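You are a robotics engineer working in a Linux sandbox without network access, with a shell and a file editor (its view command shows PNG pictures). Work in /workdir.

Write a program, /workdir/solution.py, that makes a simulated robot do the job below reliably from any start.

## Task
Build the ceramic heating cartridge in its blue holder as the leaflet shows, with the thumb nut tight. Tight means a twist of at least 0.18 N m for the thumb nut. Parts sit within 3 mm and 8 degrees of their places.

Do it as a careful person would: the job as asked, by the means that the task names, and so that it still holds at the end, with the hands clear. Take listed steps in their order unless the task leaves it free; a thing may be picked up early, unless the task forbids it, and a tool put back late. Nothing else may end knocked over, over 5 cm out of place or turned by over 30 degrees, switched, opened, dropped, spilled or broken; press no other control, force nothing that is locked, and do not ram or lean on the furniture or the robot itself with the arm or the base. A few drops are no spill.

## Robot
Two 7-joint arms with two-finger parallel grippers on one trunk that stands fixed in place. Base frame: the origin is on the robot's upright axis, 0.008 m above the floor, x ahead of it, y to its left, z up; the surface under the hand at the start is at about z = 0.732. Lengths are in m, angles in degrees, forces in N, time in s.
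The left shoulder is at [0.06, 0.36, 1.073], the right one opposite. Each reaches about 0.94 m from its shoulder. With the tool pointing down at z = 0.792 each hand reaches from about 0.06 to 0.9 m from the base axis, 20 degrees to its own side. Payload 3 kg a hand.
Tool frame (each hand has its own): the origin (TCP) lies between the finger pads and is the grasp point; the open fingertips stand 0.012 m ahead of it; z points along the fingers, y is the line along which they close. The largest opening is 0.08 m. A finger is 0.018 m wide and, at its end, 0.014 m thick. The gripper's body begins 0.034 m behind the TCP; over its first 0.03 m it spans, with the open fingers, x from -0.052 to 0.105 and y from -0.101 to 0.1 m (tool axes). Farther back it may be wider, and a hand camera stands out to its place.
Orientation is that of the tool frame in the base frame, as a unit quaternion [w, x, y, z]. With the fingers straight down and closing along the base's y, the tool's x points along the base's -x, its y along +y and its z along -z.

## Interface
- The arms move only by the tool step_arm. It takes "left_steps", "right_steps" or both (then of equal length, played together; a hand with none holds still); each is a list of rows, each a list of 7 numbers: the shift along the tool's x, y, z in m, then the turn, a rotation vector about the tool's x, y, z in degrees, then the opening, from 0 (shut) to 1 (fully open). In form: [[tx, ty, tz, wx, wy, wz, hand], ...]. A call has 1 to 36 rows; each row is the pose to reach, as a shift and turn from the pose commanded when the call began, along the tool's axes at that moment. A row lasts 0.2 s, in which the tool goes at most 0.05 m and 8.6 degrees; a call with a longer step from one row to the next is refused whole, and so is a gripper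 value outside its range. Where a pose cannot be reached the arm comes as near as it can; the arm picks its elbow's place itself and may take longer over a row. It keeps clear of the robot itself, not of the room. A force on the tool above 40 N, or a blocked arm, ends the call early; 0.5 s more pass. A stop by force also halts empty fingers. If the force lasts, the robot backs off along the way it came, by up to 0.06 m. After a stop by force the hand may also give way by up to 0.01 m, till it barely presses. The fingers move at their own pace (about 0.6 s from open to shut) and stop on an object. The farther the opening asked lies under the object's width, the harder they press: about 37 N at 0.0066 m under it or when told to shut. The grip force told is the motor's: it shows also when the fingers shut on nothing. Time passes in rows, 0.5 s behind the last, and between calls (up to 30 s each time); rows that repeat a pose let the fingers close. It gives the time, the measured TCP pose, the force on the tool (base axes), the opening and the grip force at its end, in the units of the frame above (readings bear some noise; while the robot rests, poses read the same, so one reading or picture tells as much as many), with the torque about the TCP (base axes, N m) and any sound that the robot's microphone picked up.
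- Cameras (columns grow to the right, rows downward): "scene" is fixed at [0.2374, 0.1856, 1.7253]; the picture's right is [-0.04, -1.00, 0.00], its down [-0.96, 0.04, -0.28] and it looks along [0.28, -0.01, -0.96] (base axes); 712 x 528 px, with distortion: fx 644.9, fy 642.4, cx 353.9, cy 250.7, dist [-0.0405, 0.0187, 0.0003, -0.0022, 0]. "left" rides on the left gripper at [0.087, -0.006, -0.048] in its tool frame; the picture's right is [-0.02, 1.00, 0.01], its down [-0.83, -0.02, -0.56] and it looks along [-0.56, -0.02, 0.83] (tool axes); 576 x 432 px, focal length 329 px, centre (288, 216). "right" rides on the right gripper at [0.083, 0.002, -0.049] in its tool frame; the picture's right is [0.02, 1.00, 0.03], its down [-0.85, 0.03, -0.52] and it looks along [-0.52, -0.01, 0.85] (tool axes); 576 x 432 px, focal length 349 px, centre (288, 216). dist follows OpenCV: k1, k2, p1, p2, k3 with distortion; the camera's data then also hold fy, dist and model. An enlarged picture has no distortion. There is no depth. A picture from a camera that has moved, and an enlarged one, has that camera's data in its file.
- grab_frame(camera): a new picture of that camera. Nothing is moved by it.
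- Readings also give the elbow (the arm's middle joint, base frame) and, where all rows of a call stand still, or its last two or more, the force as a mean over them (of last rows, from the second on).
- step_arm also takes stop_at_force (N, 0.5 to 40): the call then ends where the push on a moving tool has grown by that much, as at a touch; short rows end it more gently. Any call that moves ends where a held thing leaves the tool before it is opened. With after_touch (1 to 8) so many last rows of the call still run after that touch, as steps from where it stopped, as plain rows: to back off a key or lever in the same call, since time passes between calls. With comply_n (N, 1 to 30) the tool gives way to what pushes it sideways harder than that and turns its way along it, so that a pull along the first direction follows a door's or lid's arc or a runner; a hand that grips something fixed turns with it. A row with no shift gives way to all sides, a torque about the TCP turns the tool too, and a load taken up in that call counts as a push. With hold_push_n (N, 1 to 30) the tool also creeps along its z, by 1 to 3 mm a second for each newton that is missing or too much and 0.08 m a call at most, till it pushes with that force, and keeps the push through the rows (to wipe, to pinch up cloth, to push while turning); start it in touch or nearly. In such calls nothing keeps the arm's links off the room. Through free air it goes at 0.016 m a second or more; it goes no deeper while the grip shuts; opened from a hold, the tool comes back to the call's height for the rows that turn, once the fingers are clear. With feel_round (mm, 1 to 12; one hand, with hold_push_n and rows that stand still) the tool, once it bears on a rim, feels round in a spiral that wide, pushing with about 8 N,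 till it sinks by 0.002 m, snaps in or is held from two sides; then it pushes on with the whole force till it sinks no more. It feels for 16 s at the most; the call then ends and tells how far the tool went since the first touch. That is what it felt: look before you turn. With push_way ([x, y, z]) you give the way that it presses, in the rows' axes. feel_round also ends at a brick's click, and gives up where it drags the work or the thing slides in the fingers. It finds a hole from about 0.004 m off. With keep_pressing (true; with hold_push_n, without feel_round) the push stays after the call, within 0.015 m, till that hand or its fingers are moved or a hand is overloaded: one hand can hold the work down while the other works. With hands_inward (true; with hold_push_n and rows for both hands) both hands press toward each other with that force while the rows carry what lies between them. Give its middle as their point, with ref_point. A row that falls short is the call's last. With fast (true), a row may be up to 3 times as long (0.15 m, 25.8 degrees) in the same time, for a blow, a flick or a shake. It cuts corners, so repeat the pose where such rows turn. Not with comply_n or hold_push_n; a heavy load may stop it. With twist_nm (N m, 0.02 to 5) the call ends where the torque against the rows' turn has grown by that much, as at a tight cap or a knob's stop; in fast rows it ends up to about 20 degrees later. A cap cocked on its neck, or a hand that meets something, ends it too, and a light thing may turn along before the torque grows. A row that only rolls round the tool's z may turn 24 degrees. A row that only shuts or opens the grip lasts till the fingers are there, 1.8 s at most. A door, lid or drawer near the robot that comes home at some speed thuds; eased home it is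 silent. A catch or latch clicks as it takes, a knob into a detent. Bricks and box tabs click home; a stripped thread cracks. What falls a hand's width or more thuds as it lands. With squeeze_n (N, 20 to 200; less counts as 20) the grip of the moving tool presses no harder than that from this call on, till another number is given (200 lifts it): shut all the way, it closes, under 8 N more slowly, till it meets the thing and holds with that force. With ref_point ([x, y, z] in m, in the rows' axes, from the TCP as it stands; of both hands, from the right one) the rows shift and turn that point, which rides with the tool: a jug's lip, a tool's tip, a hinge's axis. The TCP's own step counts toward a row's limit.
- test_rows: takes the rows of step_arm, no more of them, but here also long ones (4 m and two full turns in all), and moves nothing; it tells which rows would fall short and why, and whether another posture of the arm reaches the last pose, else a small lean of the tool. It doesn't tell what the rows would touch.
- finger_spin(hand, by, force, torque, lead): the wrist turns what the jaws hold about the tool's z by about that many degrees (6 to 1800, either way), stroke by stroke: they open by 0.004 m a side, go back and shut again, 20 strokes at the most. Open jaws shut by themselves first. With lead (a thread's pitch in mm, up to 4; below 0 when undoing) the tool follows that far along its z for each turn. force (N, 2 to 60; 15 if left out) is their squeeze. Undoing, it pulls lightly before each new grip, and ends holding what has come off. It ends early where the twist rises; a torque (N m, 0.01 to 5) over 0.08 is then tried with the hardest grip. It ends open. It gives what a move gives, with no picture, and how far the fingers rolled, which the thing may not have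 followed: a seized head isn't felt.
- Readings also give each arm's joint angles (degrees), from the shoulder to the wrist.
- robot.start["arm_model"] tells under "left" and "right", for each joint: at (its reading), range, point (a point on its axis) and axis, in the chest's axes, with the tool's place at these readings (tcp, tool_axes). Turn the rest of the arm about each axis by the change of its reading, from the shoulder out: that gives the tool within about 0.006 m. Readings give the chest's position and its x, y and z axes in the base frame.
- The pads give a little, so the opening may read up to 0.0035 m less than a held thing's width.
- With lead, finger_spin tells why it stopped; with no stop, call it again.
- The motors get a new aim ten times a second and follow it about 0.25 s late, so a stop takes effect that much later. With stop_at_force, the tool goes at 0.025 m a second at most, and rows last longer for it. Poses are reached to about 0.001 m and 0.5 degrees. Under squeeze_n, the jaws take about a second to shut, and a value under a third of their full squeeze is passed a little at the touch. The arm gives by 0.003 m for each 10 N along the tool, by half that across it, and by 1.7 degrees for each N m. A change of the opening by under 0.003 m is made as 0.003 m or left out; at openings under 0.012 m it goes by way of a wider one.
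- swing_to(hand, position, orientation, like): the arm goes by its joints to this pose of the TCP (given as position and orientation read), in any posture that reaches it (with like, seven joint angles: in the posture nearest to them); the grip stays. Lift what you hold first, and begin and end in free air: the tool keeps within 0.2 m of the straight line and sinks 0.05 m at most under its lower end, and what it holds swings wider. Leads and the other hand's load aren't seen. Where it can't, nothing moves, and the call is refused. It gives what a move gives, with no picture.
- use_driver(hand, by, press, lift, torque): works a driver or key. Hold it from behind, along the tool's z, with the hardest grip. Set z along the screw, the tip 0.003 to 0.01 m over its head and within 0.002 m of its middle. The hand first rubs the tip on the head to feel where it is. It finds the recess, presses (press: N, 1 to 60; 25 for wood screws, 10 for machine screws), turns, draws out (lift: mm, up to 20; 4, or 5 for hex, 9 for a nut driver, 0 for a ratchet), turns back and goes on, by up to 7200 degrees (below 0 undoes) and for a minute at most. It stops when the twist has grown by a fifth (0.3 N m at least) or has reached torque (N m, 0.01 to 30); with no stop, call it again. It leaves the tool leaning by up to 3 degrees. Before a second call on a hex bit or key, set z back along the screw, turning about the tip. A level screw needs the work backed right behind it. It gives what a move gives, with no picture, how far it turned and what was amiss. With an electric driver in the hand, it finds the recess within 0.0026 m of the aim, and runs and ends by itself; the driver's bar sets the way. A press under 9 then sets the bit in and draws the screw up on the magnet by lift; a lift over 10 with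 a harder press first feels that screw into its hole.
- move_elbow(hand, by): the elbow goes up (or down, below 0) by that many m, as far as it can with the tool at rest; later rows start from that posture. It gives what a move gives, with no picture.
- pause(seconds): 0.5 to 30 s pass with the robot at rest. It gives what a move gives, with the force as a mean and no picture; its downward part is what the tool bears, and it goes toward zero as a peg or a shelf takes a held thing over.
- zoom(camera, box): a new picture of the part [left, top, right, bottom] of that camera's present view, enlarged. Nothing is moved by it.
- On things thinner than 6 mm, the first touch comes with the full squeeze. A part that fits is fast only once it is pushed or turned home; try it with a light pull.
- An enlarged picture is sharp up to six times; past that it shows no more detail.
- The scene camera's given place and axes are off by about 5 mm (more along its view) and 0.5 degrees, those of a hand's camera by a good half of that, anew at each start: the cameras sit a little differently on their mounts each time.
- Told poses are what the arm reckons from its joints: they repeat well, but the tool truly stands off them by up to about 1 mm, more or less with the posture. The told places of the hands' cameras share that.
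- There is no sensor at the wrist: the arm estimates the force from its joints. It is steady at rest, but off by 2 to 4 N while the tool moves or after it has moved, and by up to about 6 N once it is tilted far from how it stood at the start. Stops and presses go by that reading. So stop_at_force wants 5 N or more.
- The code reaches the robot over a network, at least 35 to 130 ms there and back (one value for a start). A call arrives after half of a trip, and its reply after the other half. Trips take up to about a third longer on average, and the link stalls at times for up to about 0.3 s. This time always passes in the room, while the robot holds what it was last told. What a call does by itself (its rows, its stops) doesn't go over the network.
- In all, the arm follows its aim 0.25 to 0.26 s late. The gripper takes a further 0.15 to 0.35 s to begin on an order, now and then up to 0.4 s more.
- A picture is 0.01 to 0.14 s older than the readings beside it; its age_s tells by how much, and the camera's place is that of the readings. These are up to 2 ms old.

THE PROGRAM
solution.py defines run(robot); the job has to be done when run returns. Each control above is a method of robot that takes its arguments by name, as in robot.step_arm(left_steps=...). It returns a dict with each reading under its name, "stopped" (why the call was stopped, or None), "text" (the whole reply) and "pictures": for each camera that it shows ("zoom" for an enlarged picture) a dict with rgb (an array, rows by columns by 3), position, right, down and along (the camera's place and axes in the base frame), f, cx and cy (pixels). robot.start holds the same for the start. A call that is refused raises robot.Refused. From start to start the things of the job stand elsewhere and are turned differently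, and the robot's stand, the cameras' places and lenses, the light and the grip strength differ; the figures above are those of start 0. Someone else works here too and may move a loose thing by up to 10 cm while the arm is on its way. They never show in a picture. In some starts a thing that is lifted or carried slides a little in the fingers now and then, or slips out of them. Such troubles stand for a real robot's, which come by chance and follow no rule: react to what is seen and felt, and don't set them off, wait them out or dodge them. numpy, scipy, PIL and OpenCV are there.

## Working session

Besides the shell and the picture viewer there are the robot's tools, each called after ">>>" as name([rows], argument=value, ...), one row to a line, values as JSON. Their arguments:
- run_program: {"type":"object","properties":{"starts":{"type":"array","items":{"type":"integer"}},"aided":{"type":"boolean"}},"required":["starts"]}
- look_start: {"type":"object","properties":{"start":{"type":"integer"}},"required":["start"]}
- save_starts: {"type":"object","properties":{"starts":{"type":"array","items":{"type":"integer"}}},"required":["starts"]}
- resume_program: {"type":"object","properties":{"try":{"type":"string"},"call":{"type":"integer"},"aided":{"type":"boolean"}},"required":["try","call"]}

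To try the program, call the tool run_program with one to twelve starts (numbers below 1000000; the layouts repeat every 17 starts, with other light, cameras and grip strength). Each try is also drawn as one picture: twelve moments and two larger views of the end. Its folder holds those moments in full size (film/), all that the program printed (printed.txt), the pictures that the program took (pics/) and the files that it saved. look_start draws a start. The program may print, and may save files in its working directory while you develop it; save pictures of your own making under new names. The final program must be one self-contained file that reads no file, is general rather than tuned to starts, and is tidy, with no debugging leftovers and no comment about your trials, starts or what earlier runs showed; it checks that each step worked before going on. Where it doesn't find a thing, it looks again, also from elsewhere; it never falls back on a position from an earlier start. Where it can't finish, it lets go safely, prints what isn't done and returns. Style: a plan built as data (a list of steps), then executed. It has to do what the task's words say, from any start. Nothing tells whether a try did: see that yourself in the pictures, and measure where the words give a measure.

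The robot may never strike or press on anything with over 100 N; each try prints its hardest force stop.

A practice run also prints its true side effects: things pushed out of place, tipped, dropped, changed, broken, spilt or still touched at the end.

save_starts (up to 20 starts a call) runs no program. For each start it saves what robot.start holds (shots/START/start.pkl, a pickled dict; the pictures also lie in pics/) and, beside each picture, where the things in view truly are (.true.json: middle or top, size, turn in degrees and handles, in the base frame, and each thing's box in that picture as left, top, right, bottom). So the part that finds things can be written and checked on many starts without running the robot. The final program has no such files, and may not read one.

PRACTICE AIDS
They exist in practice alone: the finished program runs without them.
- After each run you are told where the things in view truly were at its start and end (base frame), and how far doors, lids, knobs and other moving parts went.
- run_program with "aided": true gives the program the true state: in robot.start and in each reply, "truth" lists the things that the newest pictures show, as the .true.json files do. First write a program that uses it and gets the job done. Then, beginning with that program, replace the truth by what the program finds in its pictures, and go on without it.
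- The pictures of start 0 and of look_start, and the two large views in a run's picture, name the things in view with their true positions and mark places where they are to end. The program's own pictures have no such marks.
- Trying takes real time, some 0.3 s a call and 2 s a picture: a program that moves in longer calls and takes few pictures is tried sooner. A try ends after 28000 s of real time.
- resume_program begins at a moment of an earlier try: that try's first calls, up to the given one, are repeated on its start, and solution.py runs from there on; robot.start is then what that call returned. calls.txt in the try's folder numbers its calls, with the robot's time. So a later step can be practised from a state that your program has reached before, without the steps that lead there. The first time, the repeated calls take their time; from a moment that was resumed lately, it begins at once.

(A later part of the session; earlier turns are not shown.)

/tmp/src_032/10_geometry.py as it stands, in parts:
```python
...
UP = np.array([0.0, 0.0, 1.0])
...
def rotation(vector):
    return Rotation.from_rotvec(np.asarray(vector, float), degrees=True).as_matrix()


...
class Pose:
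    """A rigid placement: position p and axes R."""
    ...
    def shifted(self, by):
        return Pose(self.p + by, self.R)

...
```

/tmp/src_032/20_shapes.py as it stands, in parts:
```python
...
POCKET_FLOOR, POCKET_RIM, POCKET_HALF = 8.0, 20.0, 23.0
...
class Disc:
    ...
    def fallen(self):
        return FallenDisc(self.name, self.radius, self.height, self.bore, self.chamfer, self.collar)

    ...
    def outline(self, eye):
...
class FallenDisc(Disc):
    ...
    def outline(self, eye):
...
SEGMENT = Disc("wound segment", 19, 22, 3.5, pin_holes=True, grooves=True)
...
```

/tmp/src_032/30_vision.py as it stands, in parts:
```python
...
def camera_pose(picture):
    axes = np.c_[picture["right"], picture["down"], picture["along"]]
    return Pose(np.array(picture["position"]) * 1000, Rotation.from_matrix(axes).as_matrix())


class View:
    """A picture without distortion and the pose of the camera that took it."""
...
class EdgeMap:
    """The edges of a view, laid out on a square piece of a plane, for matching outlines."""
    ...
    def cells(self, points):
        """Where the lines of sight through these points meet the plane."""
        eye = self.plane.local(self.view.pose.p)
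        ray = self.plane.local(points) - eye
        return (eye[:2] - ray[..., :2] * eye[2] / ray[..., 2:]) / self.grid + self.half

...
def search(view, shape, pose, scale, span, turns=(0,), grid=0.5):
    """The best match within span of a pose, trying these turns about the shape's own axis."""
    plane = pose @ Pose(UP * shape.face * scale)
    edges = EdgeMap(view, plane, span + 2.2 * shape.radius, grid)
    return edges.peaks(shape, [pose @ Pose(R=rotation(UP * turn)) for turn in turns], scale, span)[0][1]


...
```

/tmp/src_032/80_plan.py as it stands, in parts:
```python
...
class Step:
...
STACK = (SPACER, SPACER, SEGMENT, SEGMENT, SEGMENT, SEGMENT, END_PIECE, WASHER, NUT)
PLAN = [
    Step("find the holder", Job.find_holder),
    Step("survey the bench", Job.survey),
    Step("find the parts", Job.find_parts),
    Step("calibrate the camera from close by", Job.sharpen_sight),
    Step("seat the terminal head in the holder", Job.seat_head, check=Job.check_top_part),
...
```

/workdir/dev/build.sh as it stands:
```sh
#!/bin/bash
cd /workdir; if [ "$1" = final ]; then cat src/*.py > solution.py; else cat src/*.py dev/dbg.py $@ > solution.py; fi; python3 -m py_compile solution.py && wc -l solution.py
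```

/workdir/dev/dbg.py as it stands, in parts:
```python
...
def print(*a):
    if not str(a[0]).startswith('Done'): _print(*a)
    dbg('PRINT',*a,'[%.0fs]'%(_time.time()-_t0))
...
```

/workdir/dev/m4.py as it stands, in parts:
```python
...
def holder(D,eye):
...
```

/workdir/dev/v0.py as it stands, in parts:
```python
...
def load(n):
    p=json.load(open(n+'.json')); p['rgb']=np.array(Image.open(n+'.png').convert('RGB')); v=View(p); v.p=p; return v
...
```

>>> run_program(starts=[121,127,128,129,130,131,132,133,134,135,136,137])

```text
start 121: the program ran to its end; ended at 687 s after 423 calls; force stops 0; side effects: none; picture: runs/033_start121/film.png
truly, at the start (base frame, m): terminal head middle [0.452, 0.193, 0.834], turned 123.0 degrees; white spacer middle [0.613, -0.2, 0.742], turned 119.0 degrees; white spacer middle [0.587, 0.015, 0.742], turned 167.0 degrees; wound segment middle [0.416, 0.141, 0.742], turned 167.0 degrees; wound segment middle [0.494, -0.156, 0.742], turned -136.0 degrees; wound segment middle [0.509, 0.124, 0.742], turned -106.0 degrees; wound segment middle [0.652, 0.436, 0.742], turned 6.0 degrees; brown end piece middle [0.691, 0.251, 0.74], turned -175.0 degrees; thick washer middle [0.691, 0.142, 0.735], turned 58.0 degrees; thumb nut middle [0.683, 0.324, 0.74], turned 81.0 degrees; copper short element middle [0.767, -0.294, 0.796], turned -99.0 degrees; round cover middle [0.647, -0.477, 0.895], turned -99.0 degrees
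truly, at the end (base frame, m): terminal head middle [0.617, 0.165, 0.842], turned 79.0 degrees; white spacer middle [0.617, 0.165, 0.779], turned 79.0 degrees; white spacer middle [0.617, 0.165, 0.801], turned 78.0 degrees; wound segment middle [0.617, 0.166, 0.892], turned -102.0 degrees; wound segment middle [0.617, 0.166, 0.824], turned -102.0 degrees; wound segment middle [0.617, 0.165, 0.847], turned -105.0 degrees; wound segment middle [0.618, 0.166, 0.869], turned 78.0 degrees; brown end piece middle [0.617, 0.166, 0.912], turned -101.0 degrees; thick washer middle [0.617, 0.166, 0.926], turned 56.0 degrees; thumb nut middle [0.617, 0.165, 0.939], turned -112.0 degrees; round cover middle [0.647, -0.477, 0.895], turned -99.0 degrees; small boiler middle [0.657, -0.479, 0.806], turned -99.0 degrees; copper short element middle [0.767, -0.294, 0.796], turned -99.0 degrees
The thumb nut withstands 0.44 N m.

start 127: the program ran to its end; ended at 699 s after 484 calls; force stops 0; side effects: none; picture: runs/033_start127/film.png
truly, at the start (base frame, m): terminal head middle [0.567, 0.274, 0.828], turned -10.0 degrees; white spacer middle [0.462, 0.064, 0.741], turned -59.0 degrees; white spacer middle [0.63, -0.21, 0.741], turned 171.0 degrees; wound segment middle [0.564, 0.13, 0.741], turned 173.0 degrees; wound segment middle [0.725, 0.244, 0.741], turned 87.0 degrees; wound segment middle [0.698, -0.064, 0.741], turned -144.0 degrees; wound segment middle [0.791, 0.077, 0.741], turned -16.0 degrees; brown end piece middle [0.503, 0.137, 0.739], turned -27.0 degrees; thick washer middle [0.763, 0.199, 0.734], turned 50.0 degrees; thumb nut middle [0.624, -0.126, 0.739], turned 80.0 degrees
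truly, at the end (base frame, m): terminal head middle [0.646, 0.092, 0.836], turned -99.0 degrees; white spacer middle [0.645, 0.092, 0.776], turned -99.0 degrees; white spacer middle [0.645, 0.093, 0.798], turned -99.0 degrees; wound segment middle [0.646, 0.093, 0.862], turned 81.0 degrees; wound segment middle [0.646, 0.092, 0.841], turned 83.0 degrees; wound segment middle [0.646, 0.093, 0.819], turned -99.0 degrees; wound segment middle [0.646, 0.092, 0.884], turned -100.0 degrees; brown end piece middle [0.646, 0.092, 0.903], turned -99.0 degrees; thick washer middle [0.646, 0.092, 0.916], turned 47.0 degrees; thumb nut middle [0.646, 0.092, 0.929], turned -47.0 degrees; round cover middle [0.702, -0.549, 0.894], turned -97.0 degrees; small boiler middle [0.713, -0.55, 0.805], turned -97.0 degrees
The thumb nut withstands 0.25 N m.

start 128: the program ran to its end; ended at 652 s after 446 calls; force stops 0; side effects: none; picture: runs/033_start128/film.png
truly, at the start (base frame, m): terminal head middle [0.548, 0.478, 0.849], turned 127.0 degrees; white spacer middle [0.682, 0.306, 0.755], turned -24.0 degrees; white spacer middle [0.544, 0.398, 0.755], turned -60.0 degrees; wound segment middle [0.402, 0.294, 0.755], turned -12.0 degrees; wound segment middle [0.581, 0.144, 0.755], turned -21.0 degrees; wound segment middle [0.733, 0.566, 0.755], turned -149.0 degrees; wound segment middle [0.445, 0.217, 0.755], turned 76.0 degrees; brown end piece middle [0.729, -0.081, 0.753], turned -115.0 degrees; thick washer middle [0.65, 0.049, 0.748], turned 58.0 degrees; thumb nut middle [0.465, 0.014, 0.753], turned 144.0 degrees
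truly, at the end (base frame, m): terminal head middle [0.588, 0.26, 0.857], turned 96.0 degrees; white spacer middle [0.587, 0.26, 0.816], turned -85.0 degrees; white spacer middle [0.587, 0.26, 0.793], turned -84.0 degrees; wound segment middle [0.588, 0.26, 0.885], turned -84.0 degrees; wound segment middle [0.588, 0.26, 0.839], turned -81.0 degrees; wound segment middle [0.588, 0.259, 0.908], turned -85.0 degrees; wound segment middle [0.588, 0.26, 0.862], turned 97.0 degrees; brown end piece middle [0.588, 0.259, 0.929], turned -84.0 degrees; thick washer middle [0.587, 0.259, 0.943], turned 57.0 degrees; thumb nut middle [0.588, 0.26, 0.956], turned 110.0 degrees; round cover middle [0.809, -0.345, 0.912], turned -82.0 degrees
The thumb nut withstands 0.27 N m.

start 129: the program ran to its end; ended at 659 s after 424 calls; force stops 0; side effects: none; picture: runs/033_start129/film.png
truly, at the start (base frame, m): terminal head middle [0.327, 0.345, 0.857], turned 43.0 degrees; white spacer middle [0.34, 0.171, 0.761], turned -93.0 degrees; white spacer middle [0.595, 0.025, 0.761], turned -44.0 degrees; wound segment middle [0.452, 0.422, 0.761], turned -14.0 degrees; wound segment middle [0.542, 0.398, 0.761], turned 109.0 degrees; wound segment middle [0.668, 0.505, 0.761], turned -81.0 degrees; wound segment middle [0.594, 0.339, 0.761], turned -16.0 degrees; brown end piece middle [0.483, -0.058, 0.759], turned -3.0 degrees; thick washer middle [0.625, 0.298, 0.753], turned 131.0 degrees; thumb nut middle [0.561, -0.059, 0.759], turned -102.0 degrees; copper short element middle [0.769, -0.181, 0.815], turned -85.0 degrees; cartridge leaflet middle [0.813, 0.122, 0.879], turned -92.0 degrees; small boiler middle [0.709, -0.387, 0.824],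 turned -85.0 degrees
truly, at the end (base frame, m): terminal head middle [0.509, 0.227, 0.866], turned 93.0 degrees; white spacer middle [0.509, 0.227, 0.8], turned -87.0 degrees; white spacer middle [0.51, 0.228, 0.823], turned -87.0 degrees; wound segment middle [0.509, 0.226, 0.895], turned -88.0 degrees; wound segment middle [0.51, 0.227, 0.871], turned 93.0 degrees; wound segment middle [0.51, 0.227, 0.847], turned -87.0 degrees; wound segment middle [0.51, 0.227, 0.918], turned -87.0 degrees; brown end piece middle [0.51, 0.227, 0.94], turned 93.0 degrees; thick washer middle [0.509, 0.226, 0.954], turned 128.0 degrees; thumb nut middle [0.509, 0.227, 0.968], turned -57.0 degrees; round cover middle [0.699, -0.388, 0.914], turned -85.0 degrees; small boiler middle [0.709, -0.387, 0.824], turned -85.0 degrees
The thumb nut withstands 0.46 N m.

start 130: the program ran to its end; ended at 678 s after 443 calls; force stops 0; side effects: none; picture: runs/033_start130/film.png
truly, at the start (base frame, m): terminal head middle [0.422, 0.539, 0.839], turned 114.0 degrees; white spacer middle [0.497, 0.499, 0.75], turned 107.0 degrees; white spacer middle [0.713, 0.515, 0.75], turned -80.0 degrees; wound segment middle [0.673, 0.02, 0.75], turned 32.0 degrees; wound segment middle [0.485, 0.37, 0.75], turned 100.0 degrees; wound segment middle [0.564, 0.236, 0.75], turned 122.0 degrees; wound segment middle [0.711, 0.372, 0.75], turned 154.0 degrees; brown end piece middle [0.649, 0.487, 0.748], turned -170.0 degrees; thick washer middle [0.569, 0.127, 0.743], turned -90.0 degrees; thumb nut middle [0.658, 0.302, 0.748], turned -2.0 degrees; copper short element middle [0.861, 0.001, 0.805], turned -79.0 degrees; round cover middle [0.81, -0.212, 0.903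], turned -79.0 degrees; cartridge leaflet middle [0.877, 0.327, 0.862], turned -83.0 degrees
truly, at the end (base frame, m): terminal head middle [0.565, 0.383, 0.847], turned 99.0 degrees; white spacer middle [0.564, 0.382, 0.786], turned 98.0 degrees; white spacer middle [0.565, 0.382, 0.808], turned -82.0 degrees; wound segment middle [0.564, 0.383, 0.852], turned 97.0 degrees; wound segment middle [0.564, 0.383, 0.873], turned 97.0 degrees; wound segment middle [0.564, 0.383, 0.83], turned 99.0 degrees; wound segment middle [0.564, 0.383, 0.895], turned 99.0 degrees; brown end piece middle [0.564, 0.383, 0.915], turned 99.0 degrees; thick washer middle [0.564, 0.383, 0.928], turned -92.0 degrees; thumb nut middle [0.565, 0.383, 0.941], turned -81.0 degrees
Trouble with 'calibrate the camera from close by': the wound segment was not seen clearly from enough sides
The thumb nut withstands 0.42 N m.

start 131: the program ran to its end; ended at 691 s after 450 calls; force stops 0; side effects: none; picture: runs/033_start131/film.png
truly, at the start (base frame, m): terminal head middle [0.372, 0.215, 0.834], turned -98.0 degrees; white spacer middle [0.405, 0.459, 0.747], turned 175.0 degrees; white spacer middle [0.443, 0.265, 0.747], turned 124.0 degrees; wound segment middle [0.636, -0.08, 0.747], turned -40.0 degrees; wound segment middle [0.445, 0.035, 0.747], turned -50.0 degrees; wound segment middle [0.537, 0.356, 0.747], turned 90.0 degrees; wound segment middle [0.533, 0.096, 0.747], turned 56.0 degrees; brown end piece middle [0.445, 0.34, 0.745], turned -16.0 degrees; thick washer middle [0.611, 0.261, 0.74], turned -85.0 degrees; thumb nut middle [0.542, -0.012, 0.745], turned -121.0 degrees; copper short element middle [0.772, -0.186, 0.802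], turned -85.0 degrees; round cover middle [0.702, -0.394, 0.901], turned -85.0 degrees; cartridge leaflet middle [0.796, 0.313, 0.869], turned -83.0 degrees
truly, at the end (base frame, m): terminal head middle [0.512, 0.22, 0.841], turned -86.0 degrees; white spacer middle [0.512, 0.22, 0.782], turned 94.0 degrees; white spacer middle [0.511, 0.22, 0.803], turned 94.0 degrees; wound segment middle [0.513, 0.22, 0.846], turned -87.0 degrees; wound segment middle [0.512, 0.221, 0.824], turned -87.0 degrees; wound segment middle [0.511, 0.221, 0.867], turned 93.0 degrees; wound segment middle [0.511, 0.221, 0.889], turned 94.0 degrees; brown end piece middle [0.511, 0.221, 0.908], turned -87.0 degrees; thick washer middle [0.512, 0.221, 0.921], turned -88.0 degrees; thumb nut middle [0.512, 0.22, 0.933], turned 163.0 degrees; round cover middle [0.702, -0.394, 0.901], turned -85.0 degrees; small boiler middle [0.713, -0.393, 0.812], turned -85.0 degrees; cartridge leaflet middle [0.796, 0.313, 0.869], turned -83.0 degrees
The thumb nut withstands 0.40 N m.

start 132: the program ran to its end; ended at 735 s after 536 calls; force stops 0; side effects: none; picture: runs/033_start132/film.png
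truly, at the start (base frame, m): terminal head middle [0.668, 0.412, 0.854], turned -24.0 degrees; white spacer middle [0.502, 0.449, 0.758], turned -9.0 degrees; white spacer middle [0.42, -0.065, 0.758], turned -78.0 degrees; wound segment middle [0.423, 0.307, 0.758], turned -152.0 degrees; wound segment middle [0.713, 0.312, 0.758], turned -154.0 degrees; wound segment middle [0.634, 0.154, 0.758], turned 147.0 degrees; wound segment middle [0.568, -0.091, 0.758], turned 123.0 degrees; brown end piece middle [0.442, 0.168, 0.756], turned -11.0 degrees; thick washer middle [0.451, 0.03, 0.751], turned -61.0 degrees; thumb nut middle [0.416, 0.221, 0.756], turned 103.0 degrees; copper short element middle [0.765, -0.197, 0.811], turned -91.0 degrees
truly, at the end (base frame, m): terminal head middle [0.553, 0.237, 0.862], turned -93.0 degrees; white spacer middle [0.553, 0.238, 0.82], turned 89.0 degrees; white spacer middle [0.553, 0.237, 0.797], turned -93.0 degrees; wound segment middle [0.553, 0.237, 0.891], turned -93.0 degrees; wound segment middle [0.552, 0.237, 0.915], turned -94.0 degrees; wound segment middle [0.553, 0.238, 0.844], turned 87.0 degrees; wound segment middle [0.553, 0.238, 0.868], turned 87.0 degrees; brown end piece middle [0.552, 0.238, 0.936], turned -93.0 degrees; thick washer middle [0.553, 0.238, 0.95], turned -54.0 degrees; thumb nut middle [0.553, 0.237, 0.964], turned 89.0 degrees; round cover middle [0.672, -0.395, 0.908], turned -91.0 degrees; small boiler middle [0.682, -0.396, 0.82], turned -91.0 degrees
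Trouble with 'put a thick washer on the rod': the thick washer is not in the fingers
The thumb nut withstands 0.46 N m.

start 133: the program ran to its end; ended at 659 s after 518 calls; force stops 0; side effects: none; picture: runs/033_start133/film.png
truly, at the start (base frame, m): terminal head middle [0.57, 0.3, 0.837], turned 6.0 degrees; white spacer middle [0.437, 0.231, 0.752], turned 98.0 degrees; white spacer middle [0.472, 0.29, 0.752], turned 171.0 degrees; wound segment middle [0.55, -0.086, 0.752], turned -86.0 degrees; wound segment middle [0.592, 0.084, 0.752], turned -34.0 degrees; wound segment middle [0.624, -0.029, 0.752], turned -167.0 degrees; wound segment middle [0.538, 0.045, 0.752], turned 130.0 degrees; brown end piece middle [0.713, 0.311, 0.75], turned 84.0 degrees; thick washer middle [0.679, 0.151, 0.745], turned -148.0 degrees; thumb nut middle [0.56, 0.362, 0.75], turned 109.0 degrees; copper short element middle [0.81, -0.216, 0.806], turned -87.0 degrees; cartridge leaflet middle [0.889, 0.207, 0.874], turned -76.0 degrees
truly, at the end (base frame, m): terminal head middle [0.57, 0.203, 0.845], turned 91.0 degrees; brown end piece middle [0.571, 0.203, 0.91], turned 90.0 degrees; thick washer middle [0.57, 0.203, 0.923], turned -150.0 degrees; thumb nut middle [0.57, 0.203, 0.935], turned -74.0 degrees; round cover middle [0.73, -0.42, 0.903], turned -87.0 degrees; small boiler middle [0.74, -0.42, 0.816], turned -87.0 degrees
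The thumb nut withstands 0.44 N m.

start 134: the program ran to its end; ended at 745 s after 492 calls; force stops 0; side effects: none; picture: runs/033_start134/film.png
truly, at the start (base frame, m): terminal head middle [0.599, 0.609, 0.841], turned 152.0 degrees; white spacer middle [0.757, 0.208, 0.752], turned -164.0 degrees; white spacer middle [0.601, 0.261, 0.752], turned 168.0 degrees; wound segment middle [0.663, 0.438, 0.752], turned -11.0 degrees; wound segment middle [0.453, 0.298, 0.752], turned 152.0 degrees; wound segment middle [0.448, 0.613, 0.752], turned -172.0 degrees; wound segment middle [0.638, 0.126, 0.752], turned -20.0 degrees; brown end piece middle [0.661, 0.279, 0.75], turned -98.0 degrees; thick washer middle [0.576, 0.486, 0.745], turned -34.0 degrees; thumb nut middle [0.438, 0.392, 0.75], turned -19.0 degrees
truly, at the end (base frame, m): terminal head middle [0.564, 0.355, 0.849], turned 103.0 degrees; wound segment middle [0.564, 0.355, 0.898], turned -79.0 degrees; brown end piece middle [0.563, 0.355, 0.918], turned -78.0 degrees; thick washer middle [0.564, 0.355, 0.931], turned -36.0 degrees; thumb nut middle [0.564, 0.355, 0.944], turned 144.0 degrees
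The thumb nut withstands 0.25 N m.

start 135: the program ran to its end; ended at 759 s after 536 calls; force stops 0; side effects: none; picture: runs/033_start135/film.png
truly, at the start (base frame, m): terminal head middle [0.775, 0.106, 0.834], turned 85.0 degrees; white spacer middle [0.636, 0.204, 0.746], turned -118.0 degrees; white spacer middle [0.402, 0.005, 0.746], turned 81.0 degrees; wound segment middle [0.6, -0.057, 0.746], turned 14.0 degrees; wound segment middle [0.523, 0.101, 0.746], turned 127.0 degrees; wound segment middle [0.799, -0.183, 0.746], turned -45.0 degrees; wound segment middle [0.457, 0.15, 0.746], turned -34.0 degrees; brown end piece middle [0.723, 0.026, 0.745], turned 140.0 degrees; thick washer middle [0.507, -0.144, 0.74], turned 65.0 degrees; thumb nut middle [0.582, 0.336, 0.745], turned 164.0 degrees; copper short element middle [0.771, -0.385, 0.803], turned -98.0 degrees; round cover middle [0.653, -0.57, 0.905], turned -98.0 degrees
truly, at the end (base frame, m): terminal head middle [0.615, 0.073, 0.842], turned 80.0 degrees; white spacer middle [0.615, 0.072, 0.782], turned -101.0 degrees; white spacer middle [0.616, 0.072, 0.803], turned 79.0 degrees; wound segment middle [0.615, 0.072, 0.868], turned 79.0 degrees; wound segment middle [0.616, 0.072, 0.846], turned 79.0 degrees; wound segment middle [0.616, 0.072, 0.889], turned -101.0 degrees; wound segment middle [0.616, 0.073, 0.825], turned -101.0 degrees; brown end piece middle [0.616, 0.072, 0.909], turned 79.0 degrees; thick washer middle [0.616, 0.072, 0.922], turned 62.0 degrees; thumb nut middle [0.615, 0.073, 0.934], turned 62.0 degrees; round cover middle [0.653, -0.57, 0.905], turned -98.0 degrees; small boiler middle [0.664, -0.571, 0.813], turned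 -98.0 degrees; copper short element middle [0.771, -0.385, 0.803], turned -98.0 degrees
Trouble with 'put a wound segment on the rod': the left arm has no free way to [601. -57. 798.]
The thumb nut withstands 0.21 N m.

start 136: the program ran to its end; ended at 716 s after 490 calls; force stops 0; side effects: none; picture: runs/033_start136/film.png
truly, at the start (base frame, m): terminal head middle [0.581, 0.374, 0.832], turned 145.0 degrees; white spacer middle [0.455, 0.035, 0.743], turned -6.0 degrees; white spacer middle [0.549, -0.019, 0.743], turned -20.0 degrees; wound segment middle [0.642, 0.276, 0.743], turned -119.0 degrees; wound segment middle [0.456, 0.297, 0.743], turned -61.0 degrees; wound segment middle [0.594, 0.135, 0.743], turned -146.0 degrees; wound segment middle [0.675, 0.063, 0.743], turned 99.0 degrees; brown end piece middle [0.417, 0.139, 0.741], turned 7.0 degrees; thick washer middle [0.763, -0.013, 0.736], turned 139.0 degrees; thumb nut middle [0.679, 0.158, 0.741], turned 83.0 degrees; copper short element middle [0.776, -0.208, 0.798], turned -88.0 degrees; round cover middle [0.694, -0.411, 0.898], turned -88.0 degrees; cartridge leaflet middle [0.851, 0.294, 0.868], turned -84.0 degrees
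truly, at the end (base frame, m): terminal head middle [0.539, 0.213, 0.841], turned 90.0 degrees; white spacer middle [0.539, 0.214, 0.779], turned -91.0 degrees; white spacer middle [0.54, 0.214, 0.801], turned 89.0 degrees; wound segment middle [0.539, 0.213, 0.89], turned -90.0 degrees; wound segment middle [0.54, 0.213, 0.867], turned -90.0 degrees; wound segment middle [0.54, 0.214, 0.845], turned -90.0 degrees; wound segment middle [0.539, 0.214, 0.823], turned 89.0 degrees; brown end piece middle [0.54, 0.213, 0.91], turned 90.0 degrees; thick washer middle [0.54, 0.213, 0.923], turned 138.0 degrees; thumb nut middle [0.539, 0.213, 0.936], turned -161.0 degrees; round cover middle [0.694, -0.411, 0.898], turned -88.0 degrees; small boiler middle [0.705, -0.411, 0.808], turned -88.0 degrees; cartridge leaflet middle [0.851, 0.294, 0.868], turned -84.0 degrees
The thumb nut withstands 0.43 N m.

start 137: the program ran to its end; ended at 809 s after 571 calls; force stops 0; side effects: none; picture: runs/033_start137/film.png
truly, at the start (base frame, m): terminal head middle [0.488, 0.299, 0.844], turned 32.0 degrees; white spacer middle [0.526, 0.437, 0.749], turned 0.0 degrees; white spacer middle [0.652, 0.352, 0.749], turned -136.0 degrees; wound segment middle [0.445, 0.01, 0.749], turned -142.0 degrees; wound segment middle [0.585, 0.114, 0.749], turned 157.0 degrees; wound segment middle [0.446, 0.42, 0.749], turned -104.0 degrees; wound segment middle [0.631, 0.146, 0.749], turned -117.0 degrees; brown end piece middle [0.588, 0.486, 0.747], turned -3.0 degrees; thick washer middle [0.708, 0.016, 0.742], turned 120.0 degrees; thumb nut middle [0.356, 0.538, 0.747], turned 14.0 degrees; round cover middle [0.83, -0.277, 0.904], turned -79.0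 degrees; copper short element middle [0.879, -0.063, 0.804], turned -79.0 degrees; small boiler middle [0.84, -0.275, 0.814], turned -79.0 degrees
truly, at the end (base frame, m): terminal head middle [0.58, 0.316, 0.852], turned 99.0 degrees; white spacer middle [0.581, 0.316, 0.787], turned 99.0 degrees; white spacer middle [0.581, 0.316, 0.811], turned -81.0 degrees; wound segment middle [0.581, 0.316, 0.834], turned -80.0 degrees; wound segment middle [0.58, 0.317, 0.881], turned 98.0 degrees; wound segment middle [0.58, 0.317, 0.857], turned -82.0 degrees; wound segment middle [0.58, 0.316, 0.904], turned -82.0 degrees; brown end piece middle [0.58, 0.316, 0.925], turned -82.0 degrees; thick washer middle [0.58, 0.317, 0.939], turned 117.0 degrees; thumb nut middle [0.58, 0.316, 0.953], turned -161.0 degrees; cartridge leaflet middle [0.847, 0.397, 0.88], turned -79.0 degrees
Trouble with 'put a white spacer on the rod': the left arm was stopped on its way: stopped in row 1 (left hand): the held thing left the tool; the commanded pose is now the measured one
Trouble with 'put a white spacer on the rod': the white spacer is not in the fingers
The thumb nut withstands 0.42 N m.
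```

```bash
cd /workdir && grep -n "no free way" -B7 -A5 runs/033_start135/log.txt | cut -c1-200; echo; grep -n "not seen clearly" -B22 runs/033_start130/log.txt | cut -c1-170 | grep -v "None None"; for r in runs/03[23]_*; do echo $r $(grep -o "g=[0-9.]*" $r/log.txt | sort -t= -k2 -n | tail -1) $(grep -h withstands $r/printed.txt); done
```

```text
238-#211 t=249.4 l step_arm n=23 {'stop_at_force': 6} p=[612.4  74.1 883.8] yaw 161.3 lean 46.5 w=36.4 g=23.0 F=[ 1.  3. -2.] M=-0.19 q=[  11   26   13  116 -142   10  -39]  
239-#212 t=252.3 l step_arm n=12 {'stop_at_force': 6} p=[612.3  73.6 846.4] yaw 160.9 lean 46.6 w=36.4 g=22.7 F=[ 1.1  2.  -1.4] M=-0.26 q=[   8   31   16  115 -148   14  -34]  
240-#213 t=253.9 l step_arm n=3  p=[612.3  73.6 846.6] yaw 160.9 lean 46.6 w=51.4 g=0.1 F=[ 1.3  1.9 -0.7] M=-0.27 q=[   8   31   16  115 -148   14  -34]  
241-#214 t=256.8 l step_arm n=12  p=[612.7  73.9 990. ] yaw 160.9 lean 46.6 w=51.4 g=0.1 F=[ 0.7  2.5 -0.6] M=-0.24 q=[  25   14   -5  120 -113    0  -65]  
242-  fit#127 find_top_part wound segment <[615.26  73.69 814.56] yaw 81.9 tilt 0.0> sup 0.80 moved [-0.34  0.18  0.14] [0.8]
243-PRINT Done: put a wound segment on the rod [251s]
244-  PLAN_TRANSFER ('left', ('wound segment', array([600.73, -56.65, 753.38, 135.  ,   0.  ]), <[615.04  73.09 940.29] yaw 81.8 tilt 0.0>)) (0.6s)
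245:PRINT Trouble with 'put a wound segment on the rod': the left arm has no free way to [601. -57. 798.] [251s]
246-#216 t=258.2 r step_arm n=1  p=[ 450.3 -449.8 1091.9] yaw 19.9 lean -0.0 w=80.0 g=0.0 F=[-0.7  1.  -0.3] M=0.07 q=[  2 -28 -14 143  -7  65 -27]  
247-  PLAN_TRANSFER ('left', ('wound segment', array([523.03, 100.7 , 753.38, 210.  ,   0.  ]), <[615.04  73.08 940.29] yaw 81.8 tilt 0.0>)) (1.5s)
248-#217 t=262.9 l step_arm n=16  p=[523.  100.2 798.3] yaw -150.1 lean 0.1 w=51.4 g=0.0 F=[ 1.5  0.5 -0.1] M=0.04 q=[  25   26    4  130   -4   24 -118]  
249-  rec#128 [523. 101. 736.] wound segment <[522.66 100.93 735.49] yaw 126.8 tilt 0.0> [0.81, 0.71, 0.23, 0.28, 0.23, 0.92]
250-  rec#129 [565.  86. 736.] None None [0.13, 0.12, 0.07, 0.1, 0.2]

107-  fit#61 calibrate wound segment <[563.89 234.78 741.11] yaw 121.8 tilt 0.3> sup 0.84 moved [-0.07  0.07  0.11] 
108-  fit#62 calibrate wound segment <[563.72 235.05 741.39] yaw 121.7 tilt 0.2> sup 0.99 moved [-0.04  0.02  0.39] 
109-  fit#63 calibrate wound segment <[563.54 234.48 740.57] yaw 121.8 tilt 0.2> sup 0.97 moved [-0.1  -0.02 -0.43] 
110-  fit#64 calibrate wound segment <[561.75 233.92 740.09] yaw 121.7 tilt 0.3> sup 0.88 moved [ 0.45 -0.02 -0.91] 
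111-  fit#65 calibrate wound segment <[562.57 246.69 740.43] yaw 119.8 tilt 0.4> sup 0.01 moved [-0.9   1.11 -0.57] 
112-  fit#66 calibrate wound segment <[560.57 230.13 738.13] yaw 126.6 tilt 1.1> sup 0.07 moved [-1.25 -0.11 -2.87] 
113-  fit#67 calibrate wound segment <[562.12 227.91 732.5 ] yaw 120.7 tilt 1.5> sup 0.06 moved [ 0.1  -2.01 -8.5 ] 
114-  fit#68 calibrate wound segment <[567.03 236.78 737.12] yaw 123.8 tilt 3.6> sup 0.06 moved [-0.74 -1.17 -3.88] 
115-  fit#69 calibrate wound segment <[555.21 238.76 740.43] yaw 126.8 tilt 0.2> sup 0.06 moved [-0.36 -0.12 -0.57] 
116-  fit#70 calibrate wound segment <[564.07 239.56 732.87] yaw 119.7 tilt 2.5> sup 0.06 moved [-5.87 -0.64 -8.13] 
117-#104 t=121.6 l step_arm n=10  p=[611.6 231.4 995.5] yaw 170.0 lean 15.0 w=80.1 g=0.1 F=[-0.7 -0.7 -0.8] M=-0.12 q=[  16    3   -2  132   -2   30 -175]  
118-  rec#71 [485. 369. 741.] wound segment <[487.4  367.12 741.07] yaw 100.1 tilt 0.0> [0.79, 0.73, 0.27, 0.21, 0.24, 0.93]
120-  rec#73 [569. 129. 741.] thick washer <[569.84 126.38 740.43] yaw -0.0 tilt 0.0> [0.15, 0.1, 0.78, 0.48, 0.12, 0.47, 0.78]
121-  rec#74 [656. 301. 741.] thumb nut <[658.25 299.45 741.13] yaw 0.0 tilt 0.0> [0.11, 0.12, 0.6, 0.74, 0.2, 0.72, 0.61]
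124-  rec#77 [515. 200. 741.] wound segment <[517.44 205.36 741.35] yaw 124.4 tilt 0.0> [0.84, 0.75, 0.28, 0.31, 0.25, 1.0]
125-  rec#78 [708. 346. 741.] wound segment <[710.94 368.85 741.48] yaw 153.6 tilt 0.0> [0.74, 0.58, 0.26, 0.21, 0.23, 0.82]
128-  LOOK_AROUND [('termi', 1, [424.0, 537.0]), ('wound', 2, [564.0, 237.0]), ('wound', 2, [670.0, 23.0]), ('wound', 2, [709.0, 371.0]), ('white', 2, [711.0, 511.0]), ('
129:PRINT Trouble with 'calibrate the camera from close by': the wound segment was not seen clearly from enough sides [124s]
runs/032_start115 g=29.7 The thumb nut withstands 0.44 N m.
runs/032_start116 g=40.8 The thumb nut withstands 0.43 N m.
runs/032_start117 g=26.9 The thumb nut withstands 0.23 N m.
runs/032_start118 g=43.9 The thumb nut withstands 0.49 N m.
runs/032_start119 g=39.8 The thumb nut withstands 0.41 N m.
runs/032_start120 g=22.7 The thumb nut withstands 0.23 N m.
runs/032_start121 g=43.7
runs/032_start122 g=41.7 The thumb nut withstands 0.45 N m.
runs/032_start123 g=36.7 The thumb nut withstands 0.41 N m.
runs/032_start124 g=33.6 The thumb nut withstands 0.41 N m.
runs/032_start125 g=37.5 The thumb nut withstands 0.40 N m.
runs/032_start126 g=34.9 The thumb nut withstands 0.47 N m.
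runs/033_start121 g=43.9 The thumb nut withstands 0.44 N m.
runs/033_start127 g=24.8 The thumb nut withstands 0.25 N m.
runs/033_start128 g=23.9 The thumb nut withstands 0.27 N m.
runs/033_start129 g=26.9 The thumb nut withstands 0.46 N m.
runs/033_start130 g=25.7 The thumb nut withstands 0.42 N m.
runs/033_start131 g=30.7 The thumb nut withstands 0.40 N m.
runs/033_start132 g=35.8 The thumb nut withstands 0.46 N m.
runs/033_start133 g=37.8 The thumb nut withstands 0.44 N m.
runs/033_start134 g=23.8 The thumb nut withstands 0.25 N m.
runs/033_start135 g=23.8 The thumb nut withstands 0.21 N m.
runs/033_start136 g=44.9 The thumb nut withstands 0.43 N m.
runs/033_start137 g=36.6 The thumb nut withstands 0.42 N m.
```

```bash
cd /workdir && cat > dev/tq.py <<'E'
import sys,re
for r in sys.argv[1:]:
    L=open(r+'/log.txt').read().split('\n'); i=max(k for k,l in enumerate(L) if 'finger_spin' in l)
    print(r); [print('  ',l[l.index('w='):][:330]) for l in L if 'finger_spin' in l]
    row=[]
    for l in L[i+1:]:
        m=re.search(r'n=(\d+) .* w=([\d.]+) g=([\d.]+).* M=([-\d.]+)',l)
        if not m: continue
        if m[1]=='1': row.append('%3d'%round(float(m[4])*100))
        elif row: print(' '.join(row)); row=[]
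E
python3 dev/tq.py runs/033_start135 runs/032_start117 runs/033_start127
```

```text
runs/033_start135
   w=39.1 g=0.2 F=[ 0.1  1.1 -0.4] M=0.02 q=[ -16   30   47  109  -27   53 -208]  ['fingers rolled: 1080.0', 'strokes: 7']
   w=37.9 g=0.0 F=[ 0.   0.3 -0.6] M=0.04 q=[ 13  22  15 109  -8  50 -46] the twist at the wrist rose to the torque asked for ['fingers rolled: 721.0', 'strokes: 7', 'stopped: the twist at the wrist rose to the torque asked for']
 -8
  5  14  -3   0  10  -2  -1   5   0  -3   1  -5  -1   3   2   2  -4  -5
 10  13  22   8  25  35  19  22  38  12  27  30  30  20  10   1  10 -10
 19   4 -10   0   9  14  13  22   9   3  16  -3  -9   3  27   7  12  22
 23  28   6   5  -1  -7   9  19  15  12  -2  12  -7   2   8  29   4  23
  5   8   2  12  18  18  -6  18  25  18   4  -4  18   7   3  17  18  20
 -4
runs/032_start117
   w=40.6 g=0.1 F=[ 0.6 -1.1  1.6] M=0.09 q=[  -4    2    5  135   -1   43 -186]  ['fingers rolled: 1040.0', 'strokes: 7']
   w=40.6 g=0.0 F=[ 0.1 -0.3  2. ] M=0.01 q=[  -4    2    5  135    0   42 -185]  ['fingers rolled: 1040.0', 'strokes: 7']
   w=39.6 g=0.1 F=[-0.5 -2.2  1. ] M=0.06 q=[ -3   2   3 135   0  43 -43] the twist at the wrist rose to the torque asked for ['fingers rolled: 557.0', 'strokes: 6', 'stopped: the twist at the wrist rose to the torque asked for']
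 20
 15  11  12  10   5   1  17  12  12   8   2  11   9   6  14   7   7  19
 28  31  29  26  37  33  56  48  34  29  26  21  23  11  39  55  33  30
 23  37  28  24  21   7   9   8  38  41  37  38  31  21  10  31  43  39
  2  28  26  25  25  20  13  -2  20  27  29  24  23  14   7  12  43  31
 12  19  37  31  25  19  19  10   5  44  28  18  14  10  18   1  38  28
  3
runs/033_start127
   w=39.0 g=0.0 F=[ 0.5 -0.7  0.9] M=-0.08 q=[ -14   32   43  105  -27   53 -199]  ['fingers rolled: 1070.0', 'strokes: 7']
   w=39.0 g=0.1 F=[1.8 1.4 0.1] M=-0.06 q=[  8  26  18 104 -10  51 -76] the twist at the wrist rose to the torque asked for ['fingers rolled: 798.0', 'strokes: 7', 'stopped: the twist at the wrist rose to the torque asked for']
 -9
  6  16   9  16  10  11  -5  -2  12   2   7  10   4  -5   5  -1   6   4
-10   3  -5  25  10  32  12  16  18  31  23  30  36  31  24  27  30  13
 22   7  -6  13  11  -6  23  27  18   8   7   0 -22 -17  23  41  19  32
  3  19  -2   0   5  -5  -3 -11  26  12  16   5  19  13  10  31  22  31
  8
```

```bash
cd /workdir && grep -n "^ *32[4-7]" runs/032_start121/calls.txt | cut -c1-120; cat > dev/t7.py <<'E'

def _state(job):
    b=job.bench; b.head=b.holder.shifted(UP*POCKET_FLOOR*b.scale); b.stack=list(STACK[:5]); b.fallen.add(SEGMENT)
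PLAN[4:10]=[]
PLAN[2:2]=[Step('state',_state)]
PLAN[7:]=[]
E
dev/build.sh dev/t7.py
```

```text
324:324 391.1 s step_arm
325:325 393.2 s step_arm
326:326 393.3 s zoom
327:327 399.0 s step_arm
1986 solution.py
```

>>> resume_program(try="032_start121", call=325)

```text
start 121: the program did not end by itself; ended at 631 s after 160 calls; force stops 0; side effects: cart coil1 was dropped, not set down; picture: runs/034_start121/film.png
truly, at the start (base frame, m): terminal head middle [0.452, 0.193, 0.834], turned 123.0 degrees; white spacer middle [0.613, -0.2, 0.742], turned 119.0 degrees; white spacer middle [0.587, 0.015, 0.742], turned 167.0 degrees; wound segment middle [0.416, 0.141, 0.742], turned 167.0 degrees; wound segment middle [0.494, -0.156, 0.742], turned -136.0 degrees; wound segment middle [0.509, 0.124, 0.742], turned -106.0 degrees; wound segment middle [0.652, 0.436, 0.742], turned 6.0 degrees; brown end piece middle [0.691, 0.251, 0.74], turned -175.0 degrees; thick washer middle [0.691, 0.142, 0.735], turned 58.0 degrees; thumb nut middle [0.683, 0.324, 0.74], turned 81.0 degrees; copper short element middle [0.767, -0.294, 0.796], turned -99.0 degrees; round cover middle [0.647, -0.477, 0.895], turned -99.0 degrees
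truly, at the end (base frame, m): terminal head middle [0.618, 0.165, 0.842], turned 80.0 degrees; white spacer middle [0.617, 0.166, 0.779], turned 80.0 degrees; wound segment middle [0.494, -0.153, 0.75], turned 170.0 degrees; wound segment middle [0.617, 0.165, 0.87], turned -100.0 degrees; brown end piece middle [0.691, 0.251, 0.74], turned -175.0 degrees; thick washer middle [0.691, 0.142, 0.735], turned 58.0 degrees; thumb nut middle [0.683, 0.324, 0.74], turned 81.0 degrees; round cover middle [0.647, -0.477, 0.895], turned -99.0 degrees; small boiler middle [0.657, -0.479, 0.806], turned -99.0 degrees; copper short element middle [0.767, -0.294, 0.796], turned -99.0 degrees
Trouble with 'calibrate the camera from close by': the wound segment was not seen clearly from enough sides
Trouble with 'calibrate the camera from close by': the wound segment was not seen clearly from enough sides
```

```bash
cd /workdir && cat runs/034_start121/printed.txt | tail; tail -5 runs/034_start121/log.txt | cut -c1-200; grep -n "PRINT\|LOOK_AR" runs/034_start121/log.txt | cut -c1-200; tail -3 runs/034_start121/calls.txt; ls -la runs/034_start121 | grep -v fit | head -20
```

```text
Trouble with 'calibrate the camera from close by': the wound segment was not seen clearly from enough sides
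Trouble with 'calibrate the camera from close by': the wound segment was not seen clearly from enough sides
  fit#109 calibrate wound segment <[ 494.49 -163.66  752.67] yaw 80.9 tilt 90.5> sup 0.64 moved [-0.81 -0.57 -2.95] 
  fit#110 calibrate wound segment <[ 492.81 -162.94  750.13] yaw 80.4 tilt 89.9> sup 0.64 moved [-1.38 -0.13 -1.69] 
  fit#111 calibrate wound segment <[ 492.83 -162.92  750.51] yaw 80.5 tilt 90.0> sup 0.65 moved [-0.24 -0.34 -0.16] 
  fit#112 calibrate wound segment <[ 493.53 -162.96  750.48] yaw 80.3 tilt 89.9> sup 0.57 moved [ 0.46 -0.38 -0.19] 
  fit#113 calibrate wound segment <[ 493.3  -162.66  751.07] yaw 80.4 tilt 90.0> sup 0.63 moved [ 0.23 -0.08  0.4 ] 
5:PRINT Done: find the holder [232s]
59:PRINT Done: survey the bench [261s]
60:PRINT Done: state [261s]
80:  LOOK_AROUND [('thumb', 2, [683.0, 326.0]), ('brown', 2, [691.0, 252.0]), ('thick', 2, [692.0, 144.0]), ('wound', 1, [494.0, -163.0])] (16.7s)
81:PRINT Done: find the parts [278s]
127:  LOOK_AROUND [('thumb', 2, [683.0, 326.0]), ('brown', 2, [691.0, 252.0]), ('thick', 2, [692.0, 144.0]), ('wound', 2, [493.0, -162.0])] (9.0s)
128:PRINT Trouble with 'calibrate the camera from close by': the wound segment was not seen clearly from enough sides [317s]
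176:  LOOK_AROUND [('thumb', 1, [683.0, 326.0]), ('brown', 1, [691.0, 252.0]), ('thick', 1, [692.0, 144.0]), ('wound', 1, [493.0, -163.0])] (12.1s)
177:PRINT Trouble with 'calibrate the camera from close by': the wound segment was not seen clearly from enough sides [355s]
483 626.0 s zoom
484 631.0 s step_arm
485 631.1 s zoom
total 15972
drwxr-xr-x  4 agent agent     4096 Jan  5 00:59 .
drwxr-xr-x 90 agent agent     4096 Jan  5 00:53 ..
-rw-r--r--  1 agent agent     9183 Jan  1  1970 calls.txt
drwxr-xr-x  2 agent agent     4096 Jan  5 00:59 film
-rw-r--r--  1 agent agent  1421824 Jan  1  1970 film.png
-rw-r--r--  1 agent agent    23307 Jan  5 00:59 log.txt
drwxr-xr-x  2 agent agent     4096 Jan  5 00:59 pics
-rw-r--r--  1 agent agent      216 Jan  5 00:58 printed.txt
-rw-r--r--  1 agent agent 10677438 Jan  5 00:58 recs.pkl
-rw-r--r--  1 agent agent    95986 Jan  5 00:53 solution.py
```

```bash
cd /workdir && sed -n 100,116p runs/034_start121/log.txt | cut -c1-150; dmesg 2>/dev/null | tail -3; free -g | head -2; ls runs/034_start121/pics | tail -4; tail -22 runs/034_start121/log.txt | cut -c1-110
```

```text
  fit#47 calibrate wound segment <[ 497.05 -163.54  746.73] yaw 81.6 tilt 88.3> sup 0.21 moved [ 1.73 -0.31  0.99] 
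  fit#48 calibrate wound segment <[ 493.1  -163.29  750.96] yaw 80.4 tilt 89.9> sup 0.64 moved [ 0.03 -0.45 -3.9 ] 
  fit#49 calibrate wound segment <[ 493.36 -163.1   750.49] yaw 80.5 tilt 89.9> sup 0.98 moved [-0.09 -0.19 -0.19] 
  fit#50 calibrate wound segment <[ 493.63 -163.08  750.69] yaw 80.4 tilt 90.0> sup 0.72 moved [ 0.18 -0.18 -0.37] 
  fit#51 calibrate wound segment <[ 493.2  -163.05  750.92] yaw 80.4 tilt 90.0> sup 0.60 moved [ 0.12 -0.2  -0.14] 
  fit#52 calibrate wound segment <[ 492.17 -161.48  751.04] yaw 83.5 tilt 91.0> sup 0.28 moved [ 4.72  0.4  -4.96] 
  fit#53 calibrate wound segment <[ 493.05 -161.27  750.24] yaw 80.5 tilt 89.9> sup 0.99 moved [0.34 1.5  3.36] 
  fit#54 calibrate wound segment <[ 492.7  -161.24  750.54] yaw 80.5 tilt 89.9> sup 0.99 moved [-0.38  1.6   4.04] 
  fit#55 calibrate wound segment <[ 494.56 -140.84  719.51] yaw 91.0 tilt 3.8> sup 0.08 moved [-0.3  -0.81 -3.15] 
  fit#56 calibrate wound segment <[ 497.26 -141.5   723.65] yaw 81.8 tilt 0.7> sup 0.25 moved [ 0.27 -0.08  1.  ] 
  fit#57 calibrate wound segment <[ 499.73 -145.89  724.33] yaw 82.4 tilt 4.1> sup 0.27 moved [ 2.02 -0.93  1.67] 
  fit#58 calibrate wound segment <[ 495.78 -152.76  716.71] yaw 89.2 tilt 21.8> sup 0.19 moved [-0.09 -8.41 -5.94] 
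  fit#59 calibrate wound segment <[ 498.36 -141.65  721.5 ] yaw 86.4 tilt 3.5> sup 0.18 moved [-2.16 -0.95 -1.15] 
  fit#60 calibrate wound segment <[ 496.71 -145.95  716.87] yaw 87.9 tilt 6.4> sup 0.17 moved [ 0.66 -3.1  -5.79] 
  fit#61 calibrate wound segment <[ 496.23 -143.1   721.92] yaw 93.7 tilt 1.3> sup 0.15 moved [ 0.98  0.03 -0.73] 
  fit#62 calibrate wound segment <[ 499.21 -145.39  719.66] yaw 83.2 tilt 3.1> sup 0.09 moved [ 2.68 -0.19 -2.99] 
  fit#63 calibrate wound segment <[ 498.51 -148.04  722.98] yaw 81.2 tilt 6.8> sup 0.21 moved [ 0.46 -2.66  0.32] 
               total        used        free      shared  buff/cache   available
Mem:               3           0           3           0           0           3
530_zoom.json
530_zoom.png
532_zoom.json
532_zoom.png
  rec#105 [438. -93. 731.] None None [0.01, 0.01, 0.01, 0.02, 0.01, 0.02, 0.02, 0.02]
  LOOK_AROUND [('thumb', 1, [683.0, 326.0]), ('brown', 1, [691.0, 252.0]), ('thick', 1, [692.0, 144.0]), ('wou
PRINT Trouble with 'calibrate the camera from close by': the wound segment was not seen clearly from enough si
#140 t=590.7 r step_arm n=1  p=[ 449.5 -449.9 1091.7] yaw 20.0 lean -0.0 w=80.0 g=0.0 F=[-1.7  0.3  2.1] M=0.0
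#141 t=593.2 l step_arm n=8  p=[ 451.4 -108.9  881.2] yaw 130.2 lean 0.4 w=80.0 g=0.1 F=[0.2 2.2 0.7] M=0.25 q
#143 t=596.6 l step_arm n=13  p=[ 502.4 -100.4  848.2] yaw 139.7 lean -19.9 w=80.0 g=0.0 F=[-1.9  1.3  0.8] M=
#145 t=601.1 l step_arm n=19  p=[ 381.8 -160.6  867.7] yaw 160.2 lean 44.9 w=80.0 g=0.1 F=[0.8 2.8 3.2] M=-0.1
#147 t=604.5 l step_arm n=13  p=[ 463.3 -127.9  822.8] yaw 179.7 lean 35.3 w=80.0 g=0.0 F=[0.4 2.6 3.5] M=0.06
#149 t=608.3 l step_arm n=15  p=[ 461.9 -146.9  822.6] yaw -149.8 lean 34.7 w=80.0 g=0.1 F=[-0.6  0.7  3.6] M=
#151 t=612.3 l step_arm n=16  p=[ 484.9 -149.5  815.5] yaw -150.1 lean 0.3 w=80.0 g=0.0 F=[-2.4  0.6  0.9] M=0
#153 t=617.7 l step_arm n=23  p=[ 472.1 -172.4  848.1] yaw -69.9 lean -20.2 w=80.0 g=0.2 F=[0.2 1.6 2. ] M=0.1
#155 t=621.4 l step_arm n=14  p=[ 542.6 -173.2  880.3] yaw -50.2 lean 0.1 w=80.0 g=0.2 F=[0.2 1.  0.4] M=0.04 
#157 t=625.8 l step_arm n=18  p=[ 511.4 -138.5  817. ] yaw 0.2 lean -0.2 w=80.0 g=0.0 F=[-1.1  1.8  0.2] M=0.2
#159 t=631.0 l step_arm n=22  p=[478.4 -25.  866.9] yaw 70.0 lean 45.4 w=80.0 g=0.0 F=[ 0.   2.5 -0.7] M=0.27 
  fit#106 calibrate wound segment <[ 493.49 -162.85  751.51] yaw 79.3 tilt 88.3> sup 0.66 moved [ 0.04 -0.21  
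  fit#107 calibrate wound segment <[ 499.49 -162.64  749.72] yaw 76.7 tilt 86.3> sup 0.56 moved [3.78 0.32 3.9
  fit#108 calibrate wound segment <[ 491.86 -163.19  750.86] yaw 80.5 tilt 89.9> sup 0.80 moved [-1.22 -0.67  
  fit#109 calibrate wound segment <[ 494.49 -163.66  752.67] yaw 80.9 tilt 90.5> sup 0.64 moved [-0.81 -0.57 -
  fit#110 calibrate wound segment <[ 492.81 -162.94  750.13] yaw 80.4 tilt 89.9> sup 0.64 moved [-1.38 -0.13 -
  fit#111 calibrate wound segment <[ 492.83 -162.92  750.51] yaw 80.5 tilt 90.0> sup 0.65 moved [-0.24 -0.34 -
  fit#112 calibrate wound segment <[ 493.53 -162.96  750.48] yaw 80.3 tilt 89.9> sup 0.57 moved [ 0.46 -0.38 -
  fit#113 calibrate wound segment <[ 493.3  -162.66  751.07] yaw 80.4 tilt 90.0> sup 0.63 moved [ 0.23 -0.08  
```

```bash
cd /workdir && cat > /tmp/a.py <<'E'
import glob,json
exec(''.join(open(f).read() for f in sorted(glob.glob('src/*.py'))))
p=json.load(open('runs/034_start121/pics/530_zoom.json')); p['rgb']=cv2.imread('runs/034_start121/pics/530_zoom.png')[...,::-1]
rng=np.random.default_rng(0); sizes=[]
v=View(p,camera_pose(p)); 
for k in range(40):
    pose=Pose(np.array([493,-163,750.3])+rng.normal(0,2,3),rotation(UP*80.4)@rotation([0,90,0])); plane=pose@Pose(UP*22)
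    e=EdgeMap(v,plane,50,.38); c=e.cells(v.outline(SEGMENT,pose,1.03)[0]); sizes.append(np.prod(np.ptp(c,axis=0))*8/1e6)
print(np.sort(sizes).round())
E
python3 /tmp/a.py
```

```text
[3.30000e+01 3.40000e+01 3.40000e+01 3.50000e+01 3.50000e+01 3.50000e+01
 3.50000e+01 3.60000e+01 3.60000e+01 3.70000e+01 3.80000e+01 3.80000e+01
 3.90000e+01 4.00000e+01 4.20000e+01 4.30000e+01 4.40000e+01 4.60000e+01
 4.70000e+01 5.00000e+01 5.10000e+01 5.20000e+01 5.60000e+01 5.80000e+01
 9.00000e+01 9.70000e+01 1.06000e+02 1.12000e+02 1.29000e+02 1.52000e+02
 1.93000e+02 2.07000e+02 2.74000e+02 3.33000e+02 4.53000e+02 7.46000e+02
 4.48300e+03 2.25610e+04 7.58730e+04 2.27334e+05]
```

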